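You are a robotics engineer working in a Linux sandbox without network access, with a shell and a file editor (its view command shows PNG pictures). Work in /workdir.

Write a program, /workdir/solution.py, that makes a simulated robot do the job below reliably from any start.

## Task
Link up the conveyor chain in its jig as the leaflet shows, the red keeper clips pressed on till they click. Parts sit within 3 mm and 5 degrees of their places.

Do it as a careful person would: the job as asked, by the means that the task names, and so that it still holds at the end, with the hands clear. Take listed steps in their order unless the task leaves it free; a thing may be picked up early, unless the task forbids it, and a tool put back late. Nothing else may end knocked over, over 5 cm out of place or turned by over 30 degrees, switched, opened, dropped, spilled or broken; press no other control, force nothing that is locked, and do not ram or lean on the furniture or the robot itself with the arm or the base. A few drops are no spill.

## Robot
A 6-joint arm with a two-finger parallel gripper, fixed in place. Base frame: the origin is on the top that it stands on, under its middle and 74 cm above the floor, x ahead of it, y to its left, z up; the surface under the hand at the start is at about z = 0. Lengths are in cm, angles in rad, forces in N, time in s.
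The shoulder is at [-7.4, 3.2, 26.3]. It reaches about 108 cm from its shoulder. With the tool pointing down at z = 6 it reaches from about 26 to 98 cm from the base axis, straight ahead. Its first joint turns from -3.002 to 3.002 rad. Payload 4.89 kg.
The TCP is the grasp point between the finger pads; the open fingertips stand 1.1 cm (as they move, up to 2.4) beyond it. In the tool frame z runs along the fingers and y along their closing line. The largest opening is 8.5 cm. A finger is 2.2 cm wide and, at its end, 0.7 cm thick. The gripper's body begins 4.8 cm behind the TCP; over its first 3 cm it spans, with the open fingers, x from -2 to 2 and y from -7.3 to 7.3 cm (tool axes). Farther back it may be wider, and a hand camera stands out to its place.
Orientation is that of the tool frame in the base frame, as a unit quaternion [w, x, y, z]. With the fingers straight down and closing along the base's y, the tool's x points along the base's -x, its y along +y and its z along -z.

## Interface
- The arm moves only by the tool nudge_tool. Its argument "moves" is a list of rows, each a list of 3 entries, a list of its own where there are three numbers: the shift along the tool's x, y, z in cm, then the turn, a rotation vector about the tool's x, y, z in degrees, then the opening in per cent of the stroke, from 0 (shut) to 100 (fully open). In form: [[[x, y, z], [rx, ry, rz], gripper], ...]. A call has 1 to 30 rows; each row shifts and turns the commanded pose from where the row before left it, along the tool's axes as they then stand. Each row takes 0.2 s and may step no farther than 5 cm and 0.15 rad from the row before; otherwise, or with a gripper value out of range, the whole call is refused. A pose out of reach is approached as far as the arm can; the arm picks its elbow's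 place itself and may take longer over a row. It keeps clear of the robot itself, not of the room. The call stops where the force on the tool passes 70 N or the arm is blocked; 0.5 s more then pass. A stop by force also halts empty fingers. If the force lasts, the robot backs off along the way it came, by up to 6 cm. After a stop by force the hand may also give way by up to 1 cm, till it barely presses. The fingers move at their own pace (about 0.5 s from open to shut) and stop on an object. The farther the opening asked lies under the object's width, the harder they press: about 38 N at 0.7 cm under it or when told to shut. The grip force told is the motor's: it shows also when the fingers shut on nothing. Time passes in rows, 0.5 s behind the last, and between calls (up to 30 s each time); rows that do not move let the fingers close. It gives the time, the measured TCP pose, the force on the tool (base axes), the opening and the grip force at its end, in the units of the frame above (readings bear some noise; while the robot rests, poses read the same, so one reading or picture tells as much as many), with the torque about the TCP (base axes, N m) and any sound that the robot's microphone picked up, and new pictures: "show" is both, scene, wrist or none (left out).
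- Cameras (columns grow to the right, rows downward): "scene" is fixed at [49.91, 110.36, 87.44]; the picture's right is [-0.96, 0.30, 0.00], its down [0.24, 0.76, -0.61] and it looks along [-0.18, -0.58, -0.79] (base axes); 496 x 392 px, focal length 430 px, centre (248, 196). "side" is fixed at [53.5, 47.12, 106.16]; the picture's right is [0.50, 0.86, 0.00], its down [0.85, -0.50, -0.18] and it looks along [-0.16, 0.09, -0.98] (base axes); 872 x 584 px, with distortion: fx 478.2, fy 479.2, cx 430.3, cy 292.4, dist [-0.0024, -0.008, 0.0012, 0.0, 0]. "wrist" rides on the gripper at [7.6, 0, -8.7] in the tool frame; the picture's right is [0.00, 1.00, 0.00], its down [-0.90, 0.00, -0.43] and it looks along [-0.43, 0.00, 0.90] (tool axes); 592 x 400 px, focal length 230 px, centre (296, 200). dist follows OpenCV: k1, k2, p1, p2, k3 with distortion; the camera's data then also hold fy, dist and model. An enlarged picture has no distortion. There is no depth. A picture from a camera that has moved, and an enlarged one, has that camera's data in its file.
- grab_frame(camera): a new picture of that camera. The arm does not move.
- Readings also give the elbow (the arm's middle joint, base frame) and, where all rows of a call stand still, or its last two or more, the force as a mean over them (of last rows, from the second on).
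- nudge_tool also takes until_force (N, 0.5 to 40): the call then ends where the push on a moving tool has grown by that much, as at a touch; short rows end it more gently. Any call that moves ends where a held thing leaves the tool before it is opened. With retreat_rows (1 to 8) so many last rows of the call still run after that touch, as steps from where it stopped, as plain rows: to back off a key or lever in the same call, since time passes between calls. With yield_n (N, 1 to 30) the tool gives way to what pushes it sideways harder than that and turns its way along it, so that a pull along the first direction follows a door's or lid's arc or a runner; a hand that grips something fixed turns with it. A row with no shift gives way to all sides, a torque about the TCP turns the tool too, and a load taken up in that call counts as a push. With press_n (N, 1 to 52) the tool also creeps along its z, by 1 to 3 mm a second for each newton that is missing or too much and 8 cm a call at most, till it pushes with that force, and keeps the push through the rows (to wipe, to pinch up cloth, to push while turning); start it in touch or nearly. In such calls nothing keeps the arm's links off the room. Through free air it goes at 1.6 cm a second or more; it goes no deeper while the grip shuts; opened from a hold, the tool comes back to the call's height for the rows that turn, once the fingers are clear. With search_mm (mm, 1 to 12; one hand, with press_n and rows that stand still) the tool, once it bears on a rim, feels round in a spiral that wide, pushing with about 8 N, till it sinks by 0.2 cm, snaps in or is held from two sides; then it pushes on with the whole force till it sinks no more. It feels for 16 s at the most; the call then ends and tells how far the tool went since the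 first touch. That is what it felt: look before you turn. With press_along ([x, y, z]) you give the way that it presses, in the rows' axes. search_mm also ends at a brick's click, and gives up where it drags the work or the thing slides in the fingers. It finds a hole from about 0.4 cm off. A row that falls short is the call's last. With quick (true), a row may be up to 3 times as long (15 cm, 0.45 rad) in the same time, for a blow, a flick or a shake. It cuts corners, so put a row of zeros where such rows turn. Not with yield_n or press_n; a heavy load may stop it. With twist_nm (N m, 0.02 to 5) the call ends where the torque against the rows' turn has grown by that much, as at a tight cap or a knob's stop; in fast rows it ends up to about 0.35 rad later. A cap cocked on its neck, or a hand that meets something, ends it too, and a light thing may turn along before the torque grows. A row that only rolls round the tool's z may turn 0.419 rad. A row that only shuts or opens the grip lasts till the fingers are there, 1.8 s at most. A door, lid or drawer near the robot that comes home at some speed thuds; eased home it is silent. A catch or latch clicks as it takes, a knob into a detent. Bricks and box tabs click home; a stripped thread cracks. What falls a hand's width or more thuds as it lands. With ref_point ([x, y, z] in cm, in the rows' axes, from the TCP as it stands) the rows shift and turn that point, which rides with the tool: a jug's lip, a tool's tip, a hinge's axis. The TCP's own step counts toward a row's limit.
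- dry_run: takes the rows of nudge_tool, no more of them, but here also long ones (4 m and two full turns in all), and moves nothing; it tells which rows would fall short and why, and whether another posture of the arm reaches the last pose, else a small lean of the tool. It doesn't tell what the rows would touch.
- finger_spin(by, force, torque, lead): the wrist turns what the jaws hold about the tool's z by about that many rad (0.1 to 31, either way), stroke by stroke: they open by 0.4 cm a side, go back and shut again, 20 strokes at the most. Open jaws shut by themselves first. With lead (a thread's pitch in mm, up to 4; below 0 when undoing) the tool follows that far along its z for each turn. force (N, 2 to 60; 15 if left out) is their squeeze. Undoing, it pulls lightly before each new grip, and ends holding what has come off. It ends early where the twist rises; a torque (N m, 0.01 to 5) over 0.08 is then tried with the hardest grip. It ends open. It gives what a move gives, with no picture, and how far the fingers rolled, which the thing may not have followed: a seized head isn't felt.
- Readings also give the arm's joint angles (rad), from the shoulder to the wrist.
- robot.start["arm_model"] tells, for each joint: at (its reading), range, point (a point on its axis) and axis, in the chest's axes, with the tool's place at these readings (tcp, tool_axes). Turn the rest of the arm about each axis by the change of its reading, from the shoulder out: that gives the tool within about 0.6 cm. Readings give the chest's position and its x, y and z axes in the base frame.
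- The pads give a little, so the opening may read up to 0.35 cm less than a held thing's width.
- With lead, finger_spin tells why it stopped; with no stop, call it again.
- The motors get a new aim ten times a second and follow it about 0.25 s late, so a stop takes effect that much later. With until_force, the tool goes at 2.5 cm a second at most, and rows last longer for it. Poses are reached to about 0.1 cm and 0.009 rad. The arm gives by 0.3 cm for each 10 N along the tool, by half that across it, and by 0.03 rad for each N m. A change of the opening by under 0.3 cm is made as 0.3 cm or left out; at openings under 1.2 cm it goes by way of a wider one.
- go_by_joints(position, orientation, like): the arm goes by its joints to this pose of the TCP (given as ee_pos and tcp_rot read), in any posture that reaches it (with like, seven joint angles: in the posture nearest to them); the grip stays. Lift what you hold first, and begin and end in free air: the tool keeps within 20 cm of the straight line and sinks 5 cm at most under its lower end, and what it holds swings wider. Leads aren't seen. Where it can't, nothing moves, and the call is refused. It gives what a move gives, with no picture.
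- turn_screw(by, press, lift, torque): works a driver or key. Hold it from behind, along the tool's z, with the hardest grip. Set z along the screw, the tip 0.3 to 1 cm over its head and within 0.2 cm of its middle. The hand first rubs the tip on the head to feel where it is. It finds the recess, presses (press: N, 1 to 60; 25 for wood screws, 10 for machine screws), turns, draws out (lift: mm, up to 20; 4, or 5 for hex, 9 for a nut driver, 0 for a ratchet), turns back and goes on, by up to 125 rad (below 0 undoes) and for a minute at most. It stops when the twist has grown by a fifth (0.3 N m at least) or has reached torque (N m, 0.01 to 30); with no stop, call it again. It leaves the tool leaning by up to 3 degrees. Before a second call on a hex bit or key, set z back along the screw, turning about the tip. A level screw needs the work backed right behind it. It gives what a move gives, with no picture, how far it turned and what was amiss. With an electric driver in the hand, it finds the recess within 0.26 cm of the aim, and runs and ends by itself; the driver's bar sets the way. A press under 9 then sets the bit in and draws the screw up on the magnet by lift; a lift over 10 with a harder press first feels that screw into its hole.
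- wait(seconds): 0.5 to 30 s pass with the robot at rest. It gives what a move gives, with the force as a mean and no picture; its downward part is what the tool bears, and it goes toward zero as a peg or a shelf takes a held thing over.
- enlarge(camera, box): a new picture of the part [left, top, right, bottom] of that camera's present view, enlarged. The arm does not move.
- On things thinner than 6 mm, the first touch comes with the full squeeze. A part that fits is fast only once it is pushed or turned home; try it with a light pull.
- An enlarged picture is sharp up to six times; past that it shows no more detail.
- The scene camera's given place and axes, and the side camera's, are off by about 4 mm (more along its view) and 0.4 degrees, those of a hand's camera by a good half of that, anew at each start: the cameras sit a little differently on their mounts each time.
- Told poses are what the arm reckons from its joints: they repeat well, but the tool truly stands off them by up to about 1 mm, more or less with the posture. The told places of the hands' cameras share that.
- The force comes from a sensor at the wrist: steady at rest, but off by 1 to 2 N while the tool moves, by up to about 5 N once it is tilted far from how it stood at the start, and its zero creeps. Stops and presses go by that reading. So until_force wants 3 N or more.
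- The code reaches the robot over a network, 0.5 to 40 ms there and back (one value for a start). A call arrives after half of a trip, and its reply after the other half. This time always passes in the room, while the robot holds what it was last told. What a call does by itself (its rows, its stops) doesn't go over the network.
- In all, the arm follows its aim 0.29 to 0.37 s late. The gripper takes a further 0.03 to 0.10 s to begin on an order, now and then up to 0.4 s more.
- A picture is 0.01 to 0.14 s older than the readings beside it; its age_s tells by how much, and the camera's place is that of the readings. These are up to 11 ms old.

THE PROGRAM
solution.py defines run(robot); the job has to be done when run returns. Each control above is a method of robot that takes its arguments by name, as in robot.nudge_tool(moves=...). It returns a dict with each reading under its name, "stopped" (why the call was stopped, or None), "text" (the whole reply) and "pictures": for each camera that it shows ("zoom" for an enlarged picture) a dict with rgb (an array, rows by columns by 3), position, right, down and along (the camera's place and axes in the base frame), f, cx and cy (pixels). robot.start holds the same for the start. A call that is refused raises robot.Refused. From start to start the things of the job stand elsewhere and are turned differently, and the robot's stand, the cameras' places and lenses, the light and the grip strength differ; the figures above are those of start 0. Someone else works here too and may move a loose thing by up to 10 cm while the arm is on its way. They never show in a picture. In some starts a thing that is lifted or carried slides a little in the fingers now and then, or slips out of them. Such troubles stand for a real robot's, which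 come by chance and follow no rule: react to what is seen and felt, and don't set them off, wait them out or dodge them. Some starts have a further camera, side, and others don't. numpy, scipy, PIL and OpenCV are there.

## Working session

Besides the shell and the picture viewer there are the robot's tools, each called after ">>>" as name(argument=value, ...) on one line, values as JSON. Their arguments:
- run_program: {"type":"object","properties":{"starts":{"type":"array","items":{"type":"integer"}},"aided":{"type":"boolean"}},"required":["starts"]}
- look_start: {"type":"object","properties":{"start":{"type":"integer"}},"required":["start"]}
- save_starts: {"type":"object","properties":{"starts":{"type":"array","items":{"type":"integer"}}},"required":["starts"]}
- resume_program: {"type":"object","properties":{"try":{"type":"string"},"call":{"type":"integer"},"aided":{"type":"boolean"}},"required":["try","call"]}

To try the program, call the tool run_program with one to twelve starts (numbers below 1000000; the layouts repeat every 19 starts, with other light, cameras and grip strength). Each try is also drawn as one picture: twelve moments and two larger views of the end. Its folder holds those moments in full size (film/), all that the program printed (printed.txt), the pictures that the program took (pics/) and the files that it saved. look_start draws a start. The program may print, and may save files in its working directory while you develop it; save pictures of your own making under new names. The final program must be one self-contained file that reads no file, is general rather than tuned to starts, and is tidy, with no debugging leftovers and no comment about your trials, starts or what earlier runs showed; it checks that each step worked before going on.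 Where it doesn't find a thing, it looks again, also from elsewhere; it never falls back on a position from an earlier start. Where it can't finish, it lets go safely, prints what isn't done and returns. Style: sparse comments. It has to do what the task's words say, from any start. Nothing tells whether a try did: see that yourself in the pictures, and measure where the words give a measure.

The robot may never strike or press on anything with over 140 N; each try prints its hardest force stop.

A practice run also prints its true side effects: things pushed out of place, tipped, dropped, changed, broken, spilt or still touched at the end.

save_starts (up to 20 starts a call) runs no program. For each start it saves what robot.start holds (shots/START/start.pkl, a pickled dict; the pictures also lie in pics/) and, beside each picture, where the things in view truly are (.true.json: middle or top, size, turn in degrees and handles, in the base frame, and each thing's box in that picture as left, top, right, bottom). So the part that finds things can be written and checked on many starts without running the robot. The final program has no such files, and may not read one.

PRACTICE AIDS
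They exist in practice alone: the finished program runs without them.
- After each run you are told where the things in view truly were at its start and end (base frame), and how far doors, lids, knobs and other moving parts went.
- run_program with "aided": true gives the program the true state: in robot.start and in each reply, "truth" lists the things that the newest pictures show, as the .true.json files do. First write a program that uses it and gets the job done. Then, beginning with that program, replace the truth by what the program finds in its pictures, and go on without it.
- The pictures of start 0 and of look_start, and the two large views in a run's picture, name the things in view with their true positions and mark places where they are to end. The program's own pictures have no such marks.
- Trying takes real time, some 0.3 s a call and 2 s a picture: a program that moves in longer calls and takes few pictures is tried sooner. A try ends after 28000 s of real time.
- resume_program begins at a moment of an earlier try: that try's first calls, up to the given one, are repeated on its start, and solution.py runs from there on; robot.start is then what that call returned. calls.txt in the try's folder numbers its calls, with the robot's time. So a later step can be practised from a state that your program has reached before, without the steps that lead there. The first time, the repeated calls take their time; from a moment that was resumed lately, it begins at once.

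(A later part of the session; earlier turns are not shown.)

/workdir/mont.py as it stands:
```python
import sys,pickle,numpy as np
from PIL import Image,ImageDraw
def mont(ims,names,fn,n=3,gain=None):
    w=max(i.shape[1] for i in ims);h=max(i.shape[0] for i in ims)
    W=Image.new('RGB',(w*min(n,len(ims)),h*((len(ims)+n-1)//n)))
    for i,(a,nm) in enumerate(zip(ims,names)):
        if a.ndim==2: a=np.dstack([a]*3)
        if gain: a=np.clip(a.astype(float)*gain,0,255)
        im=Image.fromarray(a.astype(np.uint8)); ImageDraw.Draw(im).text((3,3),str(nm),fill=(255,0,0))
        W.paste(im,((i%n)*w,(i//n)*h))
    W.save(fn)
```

```bash
cd /workdir && cat src/c_pic.py src/d_find.py
```

```text
# ---------------------------------------------------------------- pictures

class Picture:
    def __init__(self, data, correction=None, blockers=()):
        self.rgb = np.asarray(data["rgb"], np.float32)
        self.told = np.eye(4)
        u, _, vt = np.linalg.svd(np.array([data["right"], data["down"], data["along"]], float).T)
        self.told[:3, :3] = u @ vt
        self.told[:3, 3] = data["position"]
        self.T = self.told if correction is None else self.told @ correction
        self.f = np.array([data["f"], data.get("fy") or data["f"]], float)
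        self.centre = np.array([data["cx"], data["cy"]], float) - 0.5
        self.dist = np.array(data["dist"], float) if data.get("dist") is not None else None
        self.size = np.array(self.rgb.shape[1::-1])
        self.blockers = list(blockers)
        self.fields = {}

    @property
    def eye(self):
        return self.T[:3, 3]

    def within(self, frame):
        """The same picture, placed in another frame."""
        other = copy(self)
        other.T, other.blockers = inv(frame) @ self.T, moved(self.blockers, inv(frame))
        return other

    def pixels(self, local):
        q = local[..., :2] / np.maximum(local[..., 2:], 1e-3)
        if self.dist is not None:
            r2 = np.minimum((q * q).sum(-1, keepdims=True), 2.0)
            q = q * (1 + self.dist[0] * r2 + self.dist[1] * r2 ** 2)
        return q * self.f + self.centre

    def project(self, points):
        return self.pixels(apply(inv(self.T), points))

    def ground(self, uv, z):
        """Where the pixels' rays meet a level plane, for a picture without distortion."""
        rays = np.c_[(uv - self.centre) / self.f, np.ones(len(uv))] @ self.T[:3, :3].T
        return self.eye + rays * (z - self.eye[2]) / np.minimum(rays[:, 2:], -0.05)

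    def inside(self, uv, margin=2):
        return ((uv >= margin) & (uv <= self.size - 1 - margin)).all(-1)

    def scale(self, point):
        """Pixels to the cm at a point."""
        return self.f[0] / max(apply(inv(self.T), point)[2], 1.0)

    def tensor(self, sigma):
        """Colour gradient products (xx, xy, yy), in units of the grain."""
        sigma = round(float(np.clip(sigma, 0.7, 8)), 1)
        if sigma not in self.fields:
            smooth = cv2.GaussianBlur(np.log(self.rgb + 25), (0, 0), sigma)
            gx = cv2.Sobel(smooth, cv2.CV_32F, 1, 0, scale=0.125)
            gy = cv2.Sobel(smooth, cv2.CV_32F, 0, 1, scale=0.125)
            J = np.dstack([(gx * gx).sum(2), (gx * gy).sum(2), (gy * gy).sum(2)])
            grain = np.percentile((J[..., 0] + J[..., 2])[::3, ::3], 40)
            self.fields[sigma] = J / (grain + (0.008 / sigma) ** 2)
        return self.fields[sigma]

    def edges_of(self, shape, T):
        back = inv(T)
        points, tangents = shape.view(apply(back, self.eye), moved(self.blockers, back))
        uv = self.project(apply(T, points))
        along = self.project(apply(T, points + 0.01 * tangents)) - uv
        normals = along[:, ::-1] * (1, -1) / (norm(along)[:, None] + 1e-12)
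        keep = self.inside(uv) & (norm(along) > 0.003 * self.scale(T[:3, 3]))
        return points[keep], uv[keep], normals[keep]


def sample(image, uv):
    flat = np.asarray(uv, np.float32).reshape(-1, 2)
    flat = np.vstack([flat, np.zeros((-len(flat) % 512 or 512, 2), np.float32)])
    out = cv2.remap(image, flat.reshape(-1, 512, 2), None, cv2.INTER_LINEAR,
                    borderMode=cv2.BORDER_CONSTANT)
    n = np.size(uv) // 2
    return out.reshape((-1,) + image.shape[2:])[:n].reshape(np.shape(uv)[:-1] + image.shape[2:])


def crossings(picture, uv, normals, reach, sigma):
    """Edges that cross the normals: their offsets and how clear they are (0 to 1)."""
    steps = np.arange(-np.ceil(reach) - 1, np.ceil(reach) + 1.5, 0.5)
    J = sample(picture.tensor(sigma), uv[:, None] + steps[:, None] * normals[:, None])
    nx, ny = normals[:, :1], normals[:, 1:]
    power = J[..., 0] * nx * nx + 2 * J[..., 1] * nx * ny + J[..., 2] * ny * ny
    clear = np.clip(power / (J[..., 0] + J[..., 2] + 1e-6), 0, 1) ** 4 * power / (power + 6)
    g = ndimage.gaussian_filter1d(np.sqrt(np.maximum(power, 0)), 1.0, axis=1)
    a, b, c = g[:, :-2], g[:, 1:-1], g[:, 2:]
    peak = (b > a) & (b >= c)
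    offset = steps[1:-1] + 0.25 * np.where(peak, (a - c) / np.minimum(a - 2 * b + c, -1e-9), 0)
    return offset, clear[:, 1:-1] * peak


def match(offset, clear, width):
    """For each normal the likeliest offset of its edge, and a weight."""
    w = clear * np.exp(-0.5 * (offset / width) ** 2)
    total = w.sum(1)
    return (w * offset).sum(1) / (total + 1e-9), total / (total + 0.2)


def stepped(T, step):
    """T shifted by step[:3] and turned about its origin by step[3:], in base axes."""
    out = turned(step[3:]) @ T
    out[:3, 3] = T[:3, 3] + step[:3]
    return out


def support(picture, shape, T):
    """The share of the shape's visible edges that the picture shows, and their length."""
    _, uv, normals = picture.edges_of(shape, T)
    if len(uv) < 8:
        return 0.0, 0.0
    width = max(0.8, 0.025 * picture.scale(T[:3, 3]))
    offset, clear = crossings(picture, uv, normals, 2.5 * width, fine_sigma(picture, T))
    share = (clear * np.exp(-0.5 * (offset / width) ** 2)).max(1).mean()
    return float(share), len(uv) * shape.step


def fine_sigma(picture, T):
    return np.clip(0.025 * picture.scale(T[:3, 3]), 0.8, 1.5)


def refine(pictures, shape, T, freedom, slack=0.2, camera_freedom=(0,) * 6):
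    """Fits the pose to the edges. freedom: how far each of its six values may stray.

    With camera_freedom, the camera's place on its mount is fitted too, in the pictures themselves.
    """
    freedom = np.r_[freedom, camera_freedom].astype(float)
    free = np.flatnonzero(freedom)
    strayed = np.zeros(12)
    for reach in np.r_[np.geomspace(slack, 0.02, 9), 0.02, 0.02]:
        H = np.diag(1 / freedom[free] ** 2)
        g = -H @ strayed[free]
        for picture in pictures:
            points, uv, normals = picture.edges_of(shape, T)
            if len(uv) < 8:
                continue
            width = max(0.7, reach * picture.scale(apply(T, points.mean(0))))
            offset, weight = match(
                *crossings(picture, uv, normals, 2.5 * width, fine_sigma(picture, T)), width)
            nudged = [inv(picture.T @ turned(d[9:], d[6:9])) @ stepped(T, d[:6])
                      for d in 1e-3 * np.eye(12)[free]]
            A = np.stack([((picture.pixels(apply(N, points)) - uv) * normals).sum(1) for N in nudged], 1) * 1e3
            weight = weight / (3 * width) ** 2
            H += A.T @ (A * weight[:, None])
            g += A.T @ (weight * offset)
        step = np.zeros(12)
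        step[free] = np.linalg.solve(H, g)
        strayed += step
        T = stepped(T, step[:6])
        for picture in pictures:
            picture.T = picture.T @ turned(step[9:], step[6:9])
    return T


def direction_field(picture, sigma):
    J = picture.tensor(max(0.8, 0.6 * sigma))
    total = J[..., 0] + J[..., 2] + 8
    field = np.dstack([(J[..., 0] - J[..., 2]) / total, 2 * J[..., 1] / total])
    return cv2.GaussianBlur(field, (0, 0), max(0.5, 0.5 * sigma))


def scan(picture, shape, poses, shifts, spacing):
    """Edge agreement for each pose (rows) under each level shift (columns)."""
    field = direction_field(picture, 0.5 * spacing * picture.scale(poses[0][:3, 3]))
    scores = np.zeros((len(poses), len(shifts)))
    local_shifts = (np.c_[shifts, np.zeros(len(shifts))] @ picture.T[:3, :3]).astype(np.float32)
    for i, T in enumerate(poses):
        points, _, normals = picture.edges_of(shape, T)
        if len(points) < 8:
            continue
        some = slice(None, None, max(1, len(points) // 110))
        local = apply(inv(picture.T) @ T, points[some]).astype(np.float32)
        nx, ny = normals[some].T
        got = sample(field, picture.pixels(local + local_shifts[:, None]))
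        scores[i] = (got[..., 0] @ (nx * nx - ny * ny) + got[..., 1] @ (2 * nx * ny)) / len(nx)
    return scores


def disc(radius, spacing):
    line = np.arange(-round(radius / spacing), round(radius / spacing) + 1) * spacing
    grid = np.stack(np.meshgrid(line, line), -1).reshape(-1, 2)
    return grid[norm(grid) <= radius + spacing / 2]


def locate(picture, shape, T, radius, swing, freedom, spacing=0.16, tries=3):
    """The best fit within a radius and a yaw swing of T, and its support."""
    yaws = np.linspace(-swing, swing, 2 * int(np.ceil(swing * 3 / spacing / 1.3)) + 1)
    pivot = pose(*apply(T, shape.middle))
    poses = [pivot @ pose(yaw=a) @ inv(pivot) @ T for a in yaws]
    shifts = disc(radius, spacing)
    scores = scan(picture, shape, poses, shifts, spacing)
    best = (T, 0.0)
    for _ in range(tries):
        i, j = np.unravel_index(scores.argmax(), scores.shape)
        if scores[i, j] <= 0:
            break
        fit = refine([picture], shape, pose(*shifts[j]) @ poses[i], freedom, 0.6 * spacing)
        best = max(best, (fit, support(picture, shape, fit)[0]), key=lambda b: b[1])
        near = np.outer(abs(yaws - yaws[i]) < spacing, norm(shifts - shifts[j]) < 1.5 * spacing)
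        scores[near] = 0
    return best


# ---------------------------------------------------------------- finding things

def chroma(rgb):
    """Log ratios red/green and blue/green, and log brightness."""
    log = np.log(np.asarray(rgb, np.float32) + 6)
    return np.stack([log[..., 0] - log[..., 1], log[..., 2] - log[..., 1], log.mean(-1)], -1)


def plan_view(picture, frame, xs, ys, z):
    """The picture laid on a level plane, and where it covers that plane."""
    grid = np.stack(np.meshgrid(xs, ys, [z]), -1)[:, :, 0]
    uv = picture.project(apply(frame, grid))
    return sample(picture.rgb, uv), picture.inside(uv)


def guess_jig(pictures):
    """Rough poses of the jig, best first: a grey bar on the brown top, beside the blue rack."""
    cell = 0.7
    xs, ys = np.arange(-70, 125, cell), np.arange(-125, 125, cell)
    maps = np.zeros((len(ys), len(xs), 3), np.float32)
    for picture in pictures:
        rgb, seen = plan_view(picture, np.eye(4), xs, ys, 1.0)
        red, blue, _ = np.moveaxis(chroma(rgb), -1, 0)
        warm = red - blue
        maps += np.dstack([abs(warm) < 0.25, (warm < -0.5) & (blue > 0.15), warm > 0.3]) * seen[..., None]
    u = np.stack(np.meshgrid(*[np.arange(-45, 46) * cell] * 2), -1)
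    found = []
    for yaw in np.radians(np.arange(0, 360, 5)):
        x, y = np.moveaxis(u @ pose(yaw=yaw)[:2, :2], -1, 0)
        jig = (abs(x) < 20) & (abs(y - 1.8) < 4.6)
        rack = (abs(x) < 15) & (abs(y - 13.75) < 3.2)
        around = (abs(x) < 24) & (y > -7) & (y < 10) & ~((abs(x) < 21) & (abs(y - 1.8) < 5.4))
        grey, blue, brown = (np.maximum(cv2.filter2D(maps[..., i], -1, m / m.sum()), 0)
                             for i, m in enumerate((jig, rack, around)))
        score = grey * brown * np.sqrt(blue)
        row, column = np.unravel_index(score.argmax(), score.shape)
        found.append((score[row, column], pose(xs[column], ys[row], 0, yaw)))
    found.sort(key=lambda f: -f[0])
    guesses = []
    for score, T in found:
        if score > 0.04 and all(norm(T[:2, 3] - G[:2, 3]) > 8 or abs(wrap(yaw_of(T) - yaw_of(G))) > 0.5
                                for G in guesses):
            guesses.append(T)
    return guesses[:3]


def best_fit(pictures, shape, T, radius, swing, spacing):
    """The level pose near T from the picture that shows most of the shape."""
    fits = [locate(p, shape, T, radius, swing, [2, 2, 0, 0, 0, 0.1], spacing)[0] for p in pictures]
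    return max(zip(pictures, fits), key=lambda f: evidence(f[0], shape, f[1]))[1]


def evidence(picture, shape, T):
    share, length = support(picture, shape, T)
    return (share - 0.3) * length


def colours(rgb):
    """Which cells are red, yellow, grey (from black to white), or the brown of the top."""
    red, blue, light = np.moveaxis(chroma(rgb), -1, 0)
    top = (red - blue > 0.2) & (red > 0.02) & (red < 0.4) & (blue > -0.6) & (light > 3.8)
    red = red - (np.median(red[top]) if top.mean() > 0.02 else 0.15)
    blue = blue - (np.median(blue[top]) if top.mean() > 0.02 else -0.24)
    return {"red": (red > 0.22) & (blue > -0.2), "yellow": (blue < -0.27) & (red < 0.2),
            "grey": (red - blue < -0.22) & (red - blue > -0.62) & (light > 2),
            "brown": (abs(red) < 0.1) & (abs(blue) < 0.12)}


def patches(picture, frame, covers, reach):
    """Patches of a part's colour on the top, as (colour, points). covers: what is known to be there."""
    cell = 0.25
    x, y, _ = apply(inv(frame), picture.eye)
    xs, ys = np.arange(x - reach, x + reach, cell), np.arange(y - reach, y + reach, cell)
    rgb, seen = plan_view(picture, frame, xs, ys, 0.8)
    masks = colours(cv2.GaussianBlur(rgb, (0, 0), 0.6))
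    found = []
    for colour in "red", "yellow", "grey":
        rows, columns = np.nonzero(masks[colour] & seen)
        points = apply(frame, np.c_[xs[columns], ys[rows], np.full(len(rows), 0.8)])
        mask = np.zeros(seen.shape, np.uint8)
        mask[rows, columns] = ~hidden(points, picture.eye, picture.blockers + covers[colour], -0.2)
        mask = cv2.morphologyEx(mask, cv2.MORPH_CLOSE, np.ones((2, 2)))
        labels, count = ndimage.label(cv2.morphologyEx(mask, cv2.MORPH_OPEN, np.ones((3, 3))))
        for label in np.flatnonzero(np.bincount(labels.ravel())[1:] * cell ** 2 > 3.5) + 1:
            patch = labels == label
            around = cv2.dilate(patch.astype(np.uint8), np.ones((11, 11))).astype(bool) & ~patch
            if patch.sum() * cell ** 2 < 110 and (colour != "grey" or masks["brown"][around].mean() > 0.2):
                rows, columns = np.nonzero(patch)
                found.append((colour, apply(frame, np.c_[xs[columns], ys[rows], np.full(len(rows), 0.8)])))
    return found


def identify(picture, kinds, place, radius):
    """The part that fits best around a place, at the place's height, or None."""
    best, most = None, 4.5
    for kind in kinds:
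        T = pose(*place) @ pose(*-kind.shape.middle[:2])
        spacing = np.clip(1.5 / picture.scale(place), 0.2, 0.35)
        T, share = locate(picture, kind.shape, T, radius, np.pi / 2 if kind.symmetric else np.pi,
                          [1, 1, 0, 0, 0, 0.3], spacing, tries=2)
        # From straight above, a pin looks like a hole.
        weight = evidence(picture, kind.shape, T) * (0.75 if kind in PLATES and place[2] < 0.6 else 1)
        if share > 0.42 and weight > most:
            best, most = Part(kind, T, picture.scale(place)), weight
    return best
```

```bash
cd /workdir && cat src/e_arm.py src/f_bench.py
```

```text
# ---------------------------------------------------------------- the arm
# The hand's frame is the tool's turned upright: z from the fingertips toward the wrist,
# y along the closing line, the camera on its -x side.

FLIP = np.diag([-1.0, 1.0, -1.0, 1.0])
STROKE = 8.55


def tip_depth(width):
    """How far the fingertips stand beyond the TCP."""
    return np.interp(width, [0, 1.3, 2.3, 3.43, 4.73, 6.0, 6.8, 7.72, 8.52],
                     [2.39, 2.44, 2.43, 2.34, 2.17, 1.91, 1.7, 1.39, 1.11])


def hand_hulls(width):
    """The corners of the hand's convex pieces."""
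    y, z = width / 2, -tip_depth(width)
    hulls = []
    for side in -1, 1:
        for profile, half in (
                ([(y, z), (y + 0.66, z), (y, z + 3.8), (y + 0.66, z + 3.8)], 1.1),
                ([(y + 0.6, z + 0.6), (y + 1.35, z + 0.6), (y + 0.6, z + 3.8), (y + 1.4, z + 3.8)], 0.8),
                ([(y, z + 3.8), (y + 1.4, z + 3.3), (y + 3.1, z + 4), (y + 3.2, z + 5),
                  (7, 7.5), (6.8, 10), (0.7, 8)], 1.9)):
            hulls.append([(x, side * a, b) for a, b in profile for x in (-half, half)])
    for xs, half, zs in (((-2, 2), 3.8, (4.8, 8)), ((-3.8, 3.8), 3.8, (7, 19)),
                         ((3.8, 5.5), 1.8, (8.5, 14.5)), ((-10, -6.2), 1.5, (7.8, 12))):
        hulls.append([(x, side * half, b) for x in xs for side in (-1, 1) for b in zs])
    return [np.array(h, float) for h in hulls]


@lru_cache(200)
def hand_points(width, spacing):
    """Points on the hand: this far apart on the fingers, three times as far on its body."""
    points = []
    for corners in hand_hulls(width):
        step = spacing * (1 if corners[:, 2].min() < 1 else 3)
        lines = np.vstack([np.linspace(a, b, int(norm(b - a) / step) + 2)
                           for i, a in enumerate(corners) for b in corners[:i]])
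        points += [corners, lines[np.unique(np.round(lines / step), axis=0, return_index=True)[1]]]
    return np.vstack(points)


def gaps(points, solids):
    """A lower bound on each point's distance from the solids."""
    out = np.full(points.shape[:-1], np.inf)
    for faces in solids:
        out = np.minimum(out, (points @ faces[:, :3].T + faces[:, 3]).max(-1))
    return out


def line(A, B, step=3.5):
    """Poses after A up to B, close enough together for one row each."""
    twist, shift = rotvec_of(B @ inv(A)), B[:3, 3] - A[:3, 3]
    n = max(1, int(np.ceil(max(norm(shift) / step, norm(twist) / 0.13))))
    return [stepped(A, np.r_[shift, twist] * i / n) for i in range(1, n + 1)]


def leaning(x, y, z, yaw, pitch=0.0):
    return pose(x, y, z, yaw) @ turned([0, pitch, 0])


class Stuck(Exception):
    """Something went wrong that another attempt may mend."""


class Arm:
    def __init__(self, robot):
        self.robot = robot
        self.now = robot.start
        self.axis = np.array(robot.start["arm_model"]["point"][0]) + robot.start["chest position"]
        self.aim = self.hand
        self.opening = self.width
        self.correction = np.eye(4)
        self.mount = inv(self.hand) @ Picture(robot.start["pictures"]["wrist"]).told
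        self.lens = Picture(robot.start["pictures"]["wrist"])

    @property
    def hand(self):
        w, x, y, z = self.now["tcp_rot"]
        return turned(Rotation.from_quat([x, y, z, w]).as_rotvec(), self.now["ee_pos"]) @ FLIP

    @property
    def width(self):
        return self.now["width"]

    def bearing(self, point):
        return np.arctan2(point[1] - self.axis[1], point[0] - self.axis[0])

    def posture(self, H):
        """For hand poses: the margin of reach, the last joint's angle, and points in the wrist."""
        up = H[..., :3, 2]
        wrist = H[..., :3, 3] + 24.2 * up
        d = wrist - self.axis
        first = np.arctan2(d[..., 1], d[..., 0]) - np.arcsin(13.35 / np.maximum(norm(d[..., :2]), 13.4))
        left = np.stack([-np.sin(first), np.cos(first), 0 * first], -1)
        ahead = np.cross(left, up)
        ahead /= norm(ahead)[..., None]
        bend = wrist - 10 * ahead
        span = norm(bend - 13.35 * left - self.axis)
        x = H[..., :3, 0]
        roll = -np.arctan2((x * np.cross(up, ahead)).sum(-1), (x * ahead).sum(-1))
        margin = np.minimum(np.minimum(span - 17, 80.6 - span), norm(d[..., :2]) - 22)
        bodies = np.stack([wrist - 4 * up, wrist, bend, bend - 7 * left, bend - 12 * left], -2)
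        return margin, roll, bodies

    def swing(self, stations):
        """Poses through the stations, going round the base and never past the last joint's stop."""
        values = []
        for H in stations:
            d = H[:3, 3] - self.axis
            angles = Rotation.from_matrix(H[:3, :3]).as_euler("ZYX")
            bearing = self.bearing(H[:3, 3])
            near = bearing - 0.3 - self.posture(H)[1]
            values.append(np.r_[norm(d[:2]), bearing, H[2, 3], near + wrap(angles[0] - near), angles[1:]])
        poses = []
        for a, b in zip(values, values[1:]):
            d = abs(b - a)
            length = norm(d[:3] * (1, max(a[0], b[0]), 1))
            n = int(np.ceil(max(length / 3.5, d[3:].sum() / 0.135, 1)))
            for r, bearing, z, *angles in np.linspace(a, b, n + 1)[np.r_[1:n + 1, n]]:
                place = self.axis[0] + r * np.cos(bearing), self.axis[1] + r * np.sin(bearing), z
                poses.append(turned(Rotation.from_euler("ZYX", angles).as_rotvec(), place))
        return poses

    def rows(self, poses):
        rows, before = [], self.aim @ FLIP
        for H in poses:
            step = inv(before) @ H @ FLIP
            rows.append([step[:3, 3].tolist(), np.degrees(rotvec_of(step)).tolist(),
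                         float(np.clip(100 * self.opening / STROKE, 0, 100))])
            before = H @ FLIP
        return rows

    def can_follow(self, poses):
        some = list(poses)[::-int(np.ceil(len(poses) / 28))][::-1]
        try:
            return "fall short" not in self.robot.dry_run(moves=self.rows(some))["text"]
        except self.robot.Refused:
            return False

    def follow(self, poses, touching=False, **options):
        """Runs one row for each pose. Returns why it stopped early, or None."""
        for i in range(0, len(poses), 30):
            part = poses[i:i + 30]
            begin = self.aim
            self.now = self.robot.nudge_tool(moves=self.rows(part), **options)
            stopped = self.now["stopped"]
            dbg_call(self, part, options)  #DBG
            if stopped and "row's line" in stopped:
                path = np.array([begin] + list(part))
                fine = np.linspace(path[:-1], path[1:], 30).reshape(-1, 4, 4)
                self.aim = turned(rotvec_of(min(path, key=lambda H: norm(H[:3, 3] - self.hand[:3, 3]))),
                                  min(fine[:, :3, 3], key=lambda p: norm(p - self.hand[:3, 3])))
            elif stopped or "press_n" in options:
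                self.aim = self.hand
            else:
                self.aim = part[-1].copy()
                if not touching:
                    self.settle()
            if stopped:
                return stopped
        return None

    def settle(self):
        """In free air the measured pose tells where the commanded one lies."""
        error = self.hand[:3, 3] - self.aim[:3, 3]
        twist = rotvec_of(self.hand @ inv(self.aim))
        self.aim = stepped(self.aim, np.r_[(1.0 if norm(error) > 0.1 else 0.7) * error,
                                           (1.0 if norm(twist) > 0.02 else 0.3) * twist])

    def move(self, H, step=3.5):
        stopped = self.follow(line(self.aim, H, step) + [H])
        if stopped:
            raise Stuck(stopped)

    def line_up(self, H, tolerance=0.035):
        """Comes down to a pose in free air in short steps, each of which mends the last one's error."""
        for dz in 0.3, 0.15, 0, 0.15, 0:
            self.move(raised(H, dz), 0.8)
            if dz < 0.2 and norm(self.hand[:2, 3] - H[:2, 3]) < tolerance:
                break

    def feel(self, H, force, step=0.15):
        """Moves toward H till the push grows by the force. Returns whether it did."""
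        stopped = self.follow(line(self.aim, H, step), touching=True, until_force=force)
        if stopped and "as much as was asked" not in stopped:
            raise Stuck(stopped)
        return bool(stopped)

    def set_opening(self, width):
        self.opening = min(width, STROKE)
        return self.follow([self.aim] * 3, touching=True)

    def look(self, points=None, zoom=1.0):
        """A picture from the hand camera; with points, enlarged to just hold them."""
        size = self.lens.size
        corner, span = np.zeros(2), size.astype(float)
        if points is not None:
            uv = self.lens.pixels(apply(inv(self.hand @ self.mount @ self.correction), points))
            low, high = np.clip(uv.min(0), 0, size), np.clip(uv.max(0), 0, size)
            span = size * np.clip(((high - low) / size).max() / zoom, 1 / 6, 1)
            corner = np.clip((low + high - span) / 2, 0, size - span)
        reply = self.robot.enlarge(camera="wrist", box=np.r_[corner, corner + span].tolist())
        solids = moved([hull_solid(h) for h in hand_hulls(self.width)[:-1]], self.hand)
        return Picture(reply["pictures"]["zoom"], self.correction, solids)


# ---------------------------------------------------------------- what stands where

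class Bench:
    def __init__(self, jig, leaflet):
        self.jig, self.leaflet = jig, leaflet
        self.loose, self.fitted = [], []

    def seat(self, step):
        return self.jig @ pose(step.pitches * PITCH, 0, step.seat)

    def fixtures(self):
        return moved([LEAFLET_SOLID], self.leaflet) + moved([WALL], self.jig) + STAND_SOLIDS

    def clutter(self, near, without=None):
        """The solids of the top, the jig, the rack and the parts around a point."""
        solids = moved([np.array([[0, 0, 1.0, 0]])] + JIG.solids + RACK_SOLIDS, self.jig)
        for part in self.loose + self.fitted:
            if part is not without and norm(part.centre[:2] - near[:2]) < 16:
                solids += part.solids
        return solids

    def assembly(self, near):
        """The jig with the parts fitted around a point, as one shape in the jig's frame."""
        shape = Shape()
        shape.add(JIG, np.eye(4))
        for part in self.fitted:
            if norm(part.centre[:2] - near[:2]) < 12:
                shape.add(part.kind.shape, inv(self.jig) @ part.T)
        return shape

    def parts_in(self, picture, reach):
        """The loose parts that a picture shows."""
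        known = self.fixtures() + [s for part in self.fitted for s in part.solids]
        grey = moved(JIG.solids + [prism(RACK_OUTLINE, 0, 1.2)], self.jig)
        covers = {"red": known, "yellow": known, "grey": known + grey}
        found = []
        for colour, points in patches(picture, self.jig, covers, reach):
            while len(points) > 55:
                place = np.r_[points.mean(0)[:2], self.jig[2, 3]]
                radius = max(1.5, norm(points[:, :2] - place[:2]).max() - 2.5)
                part = identify(picture, [kind for kind in KINDS if kind.colour == colour], place, radius)
                covered = part and hidden(points, picture.eye, part.solids, -0.6)
                if not part or covered.sum() < 40:
                    break
                found.append(part)
                points = points[~covered]
        for x in -10.5, 0, 10.5:
            place = apply(self.jig, (x, 13, 1.2))
            if picture.inside(picture.project(place), 10) and norm(place[:2] - picture.eye[:2]) < reach:
                part = identify(picture, PLATES, place, 2.5)
                found += [part] if part else []
        return found

    def update(self, picture, reach):
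        """Takes in what a picture shows. Returns the parts seen in it."""
        found = self.parts_in(picture, reach)
        self.loose = [part for part in self.loose if not self.is_gone(picture, part)]
        for part in found:
            same = [old for old in self.loose if norm(old.centre[:2] - part.centre[:2]) < 2.5]
            if not any(old.detail > 1.2 * part.detail and norm(old.centre[:2] - part.centre[:2]) < 0.6
                       for old in same):
                self.loose = [old for old in self.loose if old not in same] + [part]
        return found

    def is_gone(self, picture, part):
        points = apply(part.T, [(x, part.kind.shape.middle[1] / 1.5, 0.4) for x in (-1, 0, 1)])
        uv = picture.project(points)
        if not picture.inside(uv).all() or hidden(points, picture.eye, picture.blockers + self.fixtures(), -0.3).any():
            return False
        column, row = uv.round().astype(int).T
        masks = colours(cv2.GaussianBlur(picture.rgb, (0, 0), 1))
        return not masks[part.kind.colour][row, column].any()
```

```bash
cd /workdir && cat src/g_job.py src/z_debug.py exp2.py dev.py
```

```text
# ---------------------------------------------------------------- the job

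TRAVEL_HEIGHT = 6.5
LEANS = np.radians([0, -12, 12, -20, 20, -28, 28, -35, 35, -42, 42])
Grasp = namedtuple("Grasp", "part grip G opening cost direct")


class Fitter:
    def __init__(self, robot):
        self.robot = robot
        self.arm = Arm(robot)
        self.bench = None
        self.held = None

    # ---- getting about

    def outline(self, width=None):
        """Points on the hand and on what it holds, in the hand's frame."""
        points = hand_points(round(width or self.arm.opening, 1), 1.2)
        if self.held:
            points = np.vstack([points, apply(self.held.T, self.held.kind.shape.corners[::4])])
        return points

    def allowed(self, poses, points, room=1.0):
        """Which of the hand's poses are in reach and clear of the leaflet, the wall and the stand."""
        poses = np.array(poses)
        margin, roll, bodies = self.arm.posture(poses)
        good = (margin > 0) & (abs(roll) < 2.95)
        fixtures = self.bench.fixtures()
        good &= gaps(bodies, fixtures).min(1) > 6.5 + room
        for i in np.flatnonzero(good):
            good[i] = gaps(apply(poses[i], points), fixtures).min() > room
        return good

    def route(self, A, B):
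        points = self.outline()
        floor = min([TRAVEL_HEIGHT] + [apply(H, points)[:, 2].min() for H in (A, B)]) - 0.7
        detours = [[]] + [[raised(A, dz), raised(B, dz)] for dz in (3, 10)]
        for y, z in (-3, 16), (-15, 16), (-15, 35):
            hub = apply(self.bench.jig, (0, y, z))
            turns = [self.upright_at(hub, H) for H in (A, B)]
            detours += [turns[:1], turns[1:], turns, [raised(A, 10)] + turns + [raised(B, 10)]]
        for room in 2.0, 0.7, 0.0:
            for detour in detours:
                poses = self.arm.swing([A] + detour + [B])
                if (self.allowed(poses, points, room).all()
                        and min(apply(H, points)[:, 2].min() for H in poses) > floor):
                    return poses
        return None

    def upright_at(self, place, like):
        """An upright pose at the place with the last joint as it stands in another pose."""
        H = pose(*place)
        return pose(*place, self.arm.posture(H)[1] - np.clip(self.arm.posture(like)[1], -2.8, 2.8))

    def travel(self, H):
        poses = self.route(self.arm.aim, H)
        if poses is None:
            raise Stuck("no clear way")
        stopped = self.arm.follow(poses)
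        if stopped:
            raise Stuck(stopped)

    def view_from(self, place, height, yaws, pitches=(0,)):
        """Moves the camera to this height, aimed at the place, in the first turn that is allowed."""
        for pitch in pitches:
            for yaw in yaws:
                H = leaning(0, 0, 0, yaw, pitch)
                ray = H[:3, :3] @ (0.2, 0, -1)
                H[:3, 3] = place + ray * height / ray[2] - (H @ self.arm.mount)[:3, 3]
                if self.allowed([H], self.outline(), 2.0)[0] and self.route(self.arm.aim, H):
                    self.travel(H)
                    return True
        return False

    # ---- learning the bench

    def find_jig(self):
        pictures = [Picture(p) for p in self.robot.start["pictures"].values()]
        jig = guess_jig(pictures)[0]
        jig = best_fit(pictures, JIG, jig, 2.5, 0.08, 0.5)
        self.bench = Bench(jig, best_fit(pictures, LEAFLET, jig @ pose(2, 22), 12, 0.2, 0.7))

    def calibrate(self):
        bench, arm = self.bench, self.arm
        pictures = []
        for turn, x, pitch in (-2.6, 0, 0), (-1.7, -6, 0.35), (-0.9, 6, -0.3), (0.2, 0, 0.3), (1.3, 6, 0), (2.2, -6, -0.3):
            yaws = arm.bearing(bench.jig[:3, 3]) + turn + np.array([0, 0.3, -0.3])
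            if self.view_from(apply(bench.jig, (x, 1.5, JIG_TOP)), 22, yaws, (pitch, pitch / 2, 0)):
                pictures.append(arm.look(apply(bench.jig, JIG.corners)))
                dbg_picture(self, pictures[-1], "cal")  #DBG
        jig = best_fit(pictures, JIG, bench.jig, 2.5, 0.06, 0.3)
        bench.jig = refine(pictures, JIG, jig, [1, 1, 0.1, 0, 0, 0.05], 0.35, [0.25] * 3 + [0.005] * 3)
        arm.correction = inv(pictures[0].told) @ pictures[0].T
        dbg("calibrated", bench.jig[:3, 3], np.degrees(yaw_of(bench.jig)), arm.correction[:3, 3], np.degrees(rotvec_of(arm.correction)), [round(support(p, JIG, bench.jig)[0], 2) for p in pictures])  #DBG

    def survey(self):
        bench, arm = self.bench, self.arm
        for x, y in (-24, 14), (-24, -18), (2, -18), (28, -18), (28, 14), (2, 10):
            place = apply(bench.jig, (x, y, 0))
            d = place[:2] - arm.axis[:2]
            place[:2] = arm.axis[:2] + d * np.clip(norm(d), 30, 88) / norm(d)
            bearing = arm.bearing(place) + (np.pi if norm(d) < 45 else 0)
            if self.view_from(place, 38, bearing + np.array([0, 0.6, -0.6, 1.2, -1.2, 1.8, -1.8]), (0, -0.2, 0.2)):
                picture = arm.look()
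                dbg_picture(self, picture, "survey")  #DBG
                bench.update(picture, 42)
        dbg("survey", [(p.kind.name, p.centre[:2].round(1).tolist()) for p in bench.loose], len(bench.loose))  #DBG

    # ---- picking up

    def seats(self, step, G):
        """The part's poses in its seat that the hand can bring it to, with the part at G in the hand."""
        seat = self.bench.seat(step)
        seats = [seat, seat @ pose(yaw=np.pi)] if step.kind.symmetric else [seat]
        points = hand_points(6.0, 1.2)
        seats = [T for T in seats if self.allowed([T @ inv(G), raised(T, 6) @ inv(G)], points).all()]
        return sorted(seats, key=lambda T: abs(self.arm.posture(T @ inv(G))[1]))

    def best_grasp(self, part, step):
        """The cheapest grasp with room for the fingers, or None. G is the part's pose in the hand."""
        options = []
        for grip in part.kind.grips:
            for flip in 0, np.pi:
                for lean in LEANS:
                    tips = leaning(grip.x, grip.y, grip.height + 1.1 * abs(np.sin(lean)), grip.yaw + flip, lean)
                    G = inv(tips @ pose(z=tip_depth(grip.width)))
                    turn = abs(self.arm.posture(part.T @ inv(G))[1] - self.arm.posture(self.arm.aim)[1])
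                    direct = grip.cost < 1 and not lean and bool(self.seats(step, G))
                    options.append(Grasp(part, grip, G, 0, grip.cost + 3 * abs(lean) + 0.05 * turn + 2 * (not direct), direct))
        clutter = self.bench.clutter(part.centre, part)
        best = None
        for option in sorted(options, key=lambda o: o.cost):
            if best and best.cost < option.cost:
                break
            H = part.T @ inv(option.G)
            if not self.allowed([H, raised(H, TRAVEL_HEIGHT)], hand_points(round(option.grip.width + 1, 1), 1.2), 0.5).all():
                continue
            for spare, cost in [(0.7, 0)] if part.kind in PLATES else [(1.6, 0), (1.0, 0.2), (0.6, 0.6)]:
                opening = min(option.grip.width + spare, STROKE)
                points = apply(raised(H, 0.25), hand_points(round(opening, 1), 0.35))
                points = points[points[:, 2] < 5.5]
                gap = min(gaps(points, clutter).min(), gaps(points + (0, 0, 1.5), clutter).min(),
                          gaps(points, part.solids).min() + 0.1)
                cost += option.cost + 20 * max(0.28 - gap, 0)
                if gap > 0.05 and not (best and best.cost <= cost):
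                    best = option._replace(opening=opening, cost=cost)
        return best

    def choose(self, step):
        grasps = [self.best_grasp(part, step) for part in self.bench.loose if part.kind is step.kind]
        seat = self.bench.seat(step)[:3, 3]
        return min(filter(None, grasps), key=lambda g: g.cost + 0.01 * norm(g.part.centre - seat), default=None)

    def above(self, grasp):
        T = grasp.part.T
        return raised(T, TRAVEL_HEIGHT - T[2, 3]) @ inv(grasp.G)

    def pick(self, step):
        """Takes up a part for the step. Returns the grasp."""
        arm, bench = self.arm, self.bench
        for _ in range(5):
            grasp = self.choose(step)
            if not grasp:
                raise Stuck(f"no {step.kind.name} to pick up")
            arm.opening = grasp.opening
            self.travel(self.above(grasp))
            picture = arm.look()
            dbg_picture(self, picture, "pick")  #DBG
            seen = [part for part in bench.update(picture, 16) if part.kind is step.kind
                    and norm(part.centre - grasp.part.centre) < 1.5]
            if not seen:
                dbg("not where it was", step.kind.name, grasp.part.centre)  #DBG
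                bench.loose = [part for part in bench.loose if part is not grasp.part]
                continue
            grasp = self.best_grasp(seen[0], step)
            if grasp and norm(rotvec_of(self.above(grasp) @ inv(arm.aim))) < 0.3:
                break
        else:
            raise Stuck(f"no steady look at a {step.kind.name}")
        dbg("pick", step.kind.name, grasp.part.centre, np.degrees(yaw_of(grasp.part.T)), grasp.grip, "cost", grasp.cost, "open", grasp.opening, "direct", grasp.direct, "lean", np.degrees(tilt_of(grasp.G)))  #DBG
        H = grasp.part.T @ inv(grasp.G)
        arm.opening = grasp.opening
        arm.move(self.above(grasp))
        if arm.feel(raised(H, 0.6), 5, 0.3):
            raise Stuck("the fingers met something on the way down")
        arm.settle()
        # A thin plate is only caught with the fingertips resting on what it lies on.
        arm.feel(raised(H, -0.25 if step.kind in PLATES else 0), 3.5, 0.1)
        if arm.hand[2, 3] > H[2, 3] + 0.2:
            raise Stuck("the fingers met something on the way down")
        dbg("  before grip", (inv(H) @ arm.hand)[:3, 3])  #DBG
        arm.set_opening(max(grasp.grip.width - 1.0, 0))
        dbg("  gripped", arm.width, arm.now["grasp_force"], "off", (inv(H) @ arm.hand)[:3, 3], arm.now["wrist_force"])  #DBG
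        if not -0.5 < arm.width - grasp.grip.width < 0.25:
            raise Stuck("the grip missed")
        bench.loose = [part for part in bench.loose if part is not grasp.part]
        self.held = Part(step.kind, grasp.G)
        arm.move(self.above(grasp), 1.5)
        return grasp

    def let_go(self, grasp, spare=0.9):
        arm = self.arm
        arm.set_opening(grasp.grip.width + spare)
        self.held = None
        lowest = apply(arm.aim, self.outline())[:, 2].min()
        arm.move(raised(arm.aim, max(TRAVEL_HEIGHT - lowest, 1.0)), 1.5)

    def park(self, grasp):
        """Sets the held part down on a free spot where an upright hand can take it well."""
        arm, bench = self.arm, self.bench
        spots = [apply(bench.jig, (x, y, 0)) for x in range(-30, 31, 3) for y in range(-30, -9, 3)]
        spots = [spot for spot in spots if 42 < norm(spot[:2] - arm.axis[:2]) < 78]

        def cost(spot):
            room = min([14] + [norm(part.centre[:2] - spot[:2]) for part in bench.loose])
            return 0.1 * norm(spot - arm.aim[:3, 3]) - room + 0.1 * norm(spot - bench.jig[:3, 3])

        now = arm.aim @ self.held.T
        for spot in sorted(spots, key=cost)[:20]:
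            for turn in 0, 0.8, -0.8, 1.6, -1.6, 2.4, -2.4, np.pi:
                yaw = yaw_of(now) + arm.bearing(spot) - arm.bearing(now[:3, 3]) + turn
                T = pose(*spot, yaw) @ pose(*-self.held.kind.shape.middle[:2])
                H = T @ inv(self.held.T)
                over = raised(H, TRAVEL_HEIGHT)
                if (self.allowed([H, over], self.outline()).all() and self.route(arm.aim, over)
                        and gaps(apply(H, hand_points(8.5, 1.2)), bench.clutter(spot)[1:]).min() > 0.5):
                    self.travel(over)
                    arm.feel(raised(H, -0.3), 4, 0.25)
                    dbg("  parked", T[:3, 3], "dz", arm.hand[2, 3] - H[2, 3])  #DBG
                    bench.loose.append(Part(self.held.kind, T))
                    return self.let_go(grasp, 1.4)
        raise Stuck("no free spot")

    # ---- fitting

    def sight(self, step):
        """Measures the part in the hand and the jig around its seat, in one picture. Returns the jig's error."""
        arm, bench, shape = self.arm, self.bench, self.held.kind.shape
        seat = bench.seat(step)
        around = apply(seat, np.c_[box(-7, 7, -3.5, 4.5), np.full(4, JIG_TOP - step.seat)])
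        picture = arm.look(np.vstack([around, apply(arm.hand @ self.held.T, shape.corners)]))
        dbg_picture(self, picture, "sight", pitches=step.pitches)  #DBG
        in_hand = picture.within(arm.hand)
        G = refine([in_hand], shape, self.held.T, [0.5, 0.1, 0.2, 0.01, 0.05, 0.04], 0.2)
        share = support(in_hand, shape, G)[0]
        dbg("  in hand", G[:3, 3] - self.held.T[:3, 3], np.degrees(rotvec_of(G @ inv(self.held.T))), "share", share)  #DBG
        self.held = Part(self.held.kind, G)
        picture.blockers += moved(self.held.solids, arm.hand)
        assembly, on_jig = bench.assembly(seat[:3, 3]), picture.within(bench.jig)
        error = refine([on_jig], assembly, np.eye(4), [0.1, 0.1, 0, 0, 0, 0], 0.1)
        dbg("  jig error", error[:3, 3], "share", support(on_jig, assembly, error))  #DBG
        return bench.jig @ error @ inv(bench.jig)

    def fit(self, step, grasp):
        arm, bench = self.arm, self.bench
        seat = self.seats(step, self.held.T)[0]
        self.travel(raised(seat, TRAVEL_HEIGHT - step.seat) @ inv(self.held.T))
        rise = step.entry - step.seat
        arm.move(raised(seat, rise + 1.2) @ inv(self.held.T), 1.5)
        seat = self.sight(step) @ seat
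        H = seat @ inv(self.held.T)
        arm.move(raised(H, rise + 0.5), 0.4)
        dbg("  lined up", (inv(seat) @ arm.hand @ self.held.T)[:3, 3], np.degrees(rotvec_of(inv(seat) @ arm.hand @ self.held.T)), arm.now["wrist_force"])  #DBG
        for force in 4, 6, 8:
            arm.feel(raised(H, -0.4), force, 0.15)
            dbg("  down", (inv(seat) @ arm.hand @ self.held.T)[:3, 3], arm.now["wrist_force"], arm.now["ft_torque"], arm.now["text"][-200:] if step.kind is CLIP else "")  #DBG
            if arm.hand[2, 3] - H[2, 3] < 0.15:
                break
        if step.kind is CLIP:
            arm.feel(raised(H, -1.5), 28, 0.1)
            dbg("  pressed", (inv(seat) @ arm.hand @ self.held.T)[:3, 3], arm.now)  #DBG
        self.let_go(grasp)
        bench.fitted.append(Part(step.kind, bench.seat(step)))
        picture = arm.look(apply(seat, step.kind.shape.corners), 0.7)
        dbg_picture(self, picture, "check", pitches=step.pitches)  #DBG

    def work(self):
        self.find_jig()
        self.arm.set_opening(0)
        self.calibrate()
        self.survey()
        for step in STEPS:
            dbg("=====", step.kind.name, step.pitches)  #DBG
            grasp = self.pick(step)
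            if not grasp.direct:
                self.park(grasp)
                grasp = self.pick(step)
            self.fit(step, grasp)


def run(robot):
    Fitter(robot).work()


import pickle as _pickle, time as _time
np.set_printoptions(precision=3, suppress=True, linewidth=200)
_n = [0, 0]
_t0 = _time.time()


def dbg(*a):
    print(f"[{_n[1]:3d}|{_time.time() - _t0:4.0f}]", *[round(float(x), 3) if isinstance(x, (float, np.floating)) else x for x in a], flush=True)


def dbg_call(arm, part, options):
    _n[1] += 1
    now = arm.now
    sound = {k: v for k, v in now.items() if "sound" in k or "heard" in k}
    if now["stopped"] or any(sound.values()) or options:
        dbg("   call", len(part), options, "t", now["time"], "hand", arm.hand[:3, 3], "F", np.array(now["wrist_force"]), "w", now["width"], (now["stopped"] or "")[:70], sound)


def dbg_picture(job, picture, name, **more):
    _n[0] += 1
    b = job.bench
    data = dict(rgb=picture.rgb.astype(np.uint8), told=picture.told, T=picture.T, f=picture.f, centre=picture.centre,
                blockers=picture.blockers, hand=job.arm.hand, width=job.arm.width, jig=b.jig, leaflet=b.leaflet,
                loose=[(KINDS.index(p.kind), p.T) for p in b.loose], fitted=[(KINDS.index(p.kind), p.T) for p in b.fitted],
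                held=job.held and (KINDS.index(job.held.kind), job.held.T), **more)
    _pickle.dump(data, open(f"p{_n[0]:03d}_{name}.pkl", "wb"))
    dbg("   picture", _n[0], name)


def dbg_touch(job):
    arm, b = job.arm, job.bench
    for w, x, y in (0, 5, 4), (0, -15, 4), (0, 15, 4), (3.3, 5, 3), (5.7, 16, 2):
        arm.set_opening(w)
        H = b.jig @ pose(x, y, 1.2 + tip_depth(arm.width))
        if abs(arm.posture(H)[1]) > 2: H = H @ pose(yaw=np.pi)
        job.travel(raised(H, 6))
        arm.move(raised(H, 0.6))
        arm.feel(raised(H, -0.5), 4, 0.06)
        f = job.robot.wait(seconds=0.5)
        dbg("touch", w, arm.width, x, y, "dz", arm.hand[2, 3] - H[2, 3], f["wrist_force"], f["mean force"] if "mean force" in f else None)
        arm.move(raised(H, 6))
_rng = np.random.default_rng(1)
def _fit(self, step, grasp):
    arm, bench = self.arm, self.bench
    seat = self.seats(step, self.held.T)[0]
    self.travel(raised(seat, TRAVEL_HEIGHT - step.seat) @ inv(self.held.T))
    rise = step.entry - step.seat
    for size in 0.22, 0.14, 0:
        arm.move(raised(seat, rise + 1.2) @ inv(self.held.T), 0.8)
        T = self.sight(step) @ seat
        a = _rng.uniform(0, 6.28)
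        off = size * np.array([np.cos(a), np.sin(a)])
        H = T @ pose(*off) @ inv(self.held.T)
        arm.line_up(raised(H, rise + 0.3))
        rel = lambda: (inv(T) @ arm.hand @ self.held.T)[:3, 3]
        dbg("  lined up", off, rel())
        arm.feel(raised(H, -0.3), 5, 0.15)
        dbg("  down", rel())
        if rel()[2] > 0.25:
            arm.follow([arm.aim] * 3, press_n=8, search_mm=3)
            dbg("  search", rel(), np.degrees(rotvec_of(inv(T) @ arm.hand @ self.held.T)), arm.now["wrist_force"], arm.now["text"].split("chest axes")[1].split("\n")[1:])
    if step.kind is CLIP:
        arm.feel(raised(arm.aim, -1.5), 28, 0.1)
    self.let_go(grasp)
    bench.fitted.append(Part(step.kind, bench.seat(step)))
    picture = arm.look(apply(seat, step.kind.shape.corners), 0.7)
    dbg_picture(self, picture, "check", pitches=step.pitches)
Fitter.fit = _fit
import glob,pickle,json,sys,time
for f in sorted(glob.glob('/workdir/src/[a-z]_*.py')): exec(compile(open(f).read(),f,'exec'))
from mont import mont
np.set_printoptions(precision=3,suppress=True,linewidth=200)
def draw(pic,items,gain=1.3,up=1):
    im=np.clip(pic.rgb*gain,0,255).astype(np.uint8).copy()
    if up>1: im=cv2.resize(im,None,fx=up,fy=up,interpolation=cv2.INTER_CUBIC)
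    for sh,T,col in items:
        _,uv,n=pic.edges_of(sh,T)
        for u,v in (uv+.5)*up-.5: im[int(round(v)),int(round(u))]=col
    return im
def things(s):
    th={}
    for f in glob.glob(f'/workdir/shots/{s}/pics/*.true.json'):
        for t in json.load(open(f))['things']: th[(t['name'],tuple(t['centre']))]=t
    return list(th.values())
def load(fn):
    d=pickle.load(open(fn,'rb'))
    T=d['told']
    p=Picture(dict(rgb=d['rgb'],right=T[:3,0],down=T[:3,1],along=T[:3,2],position=T[:3,3],f=d['f'][0],cx=d['centre'][0]+.5,cy=d['centre'][1]+.5),None,d['blockers'])
    p.T=d['T']
    b=Bench(d['jig'],d['leaflet'])
    b.loose=[Part(KINDS[k],T) for k,T in d['loose']]; b.fitted=[Part(KINDS[k],T) for k,T in d['fitted']]
    return p,b,d
NAMES={'black roller link':'roller link','yellow vee carrier':'vee carrier','red keeper clip':'keeper clip'}
def truth(s):
    return [(NAMES.get(t['name'],t['name']),np.array(t['centre']),np.radians(t['yaw'])) for t in things(s%19) if t['name']!='leaflet']
```

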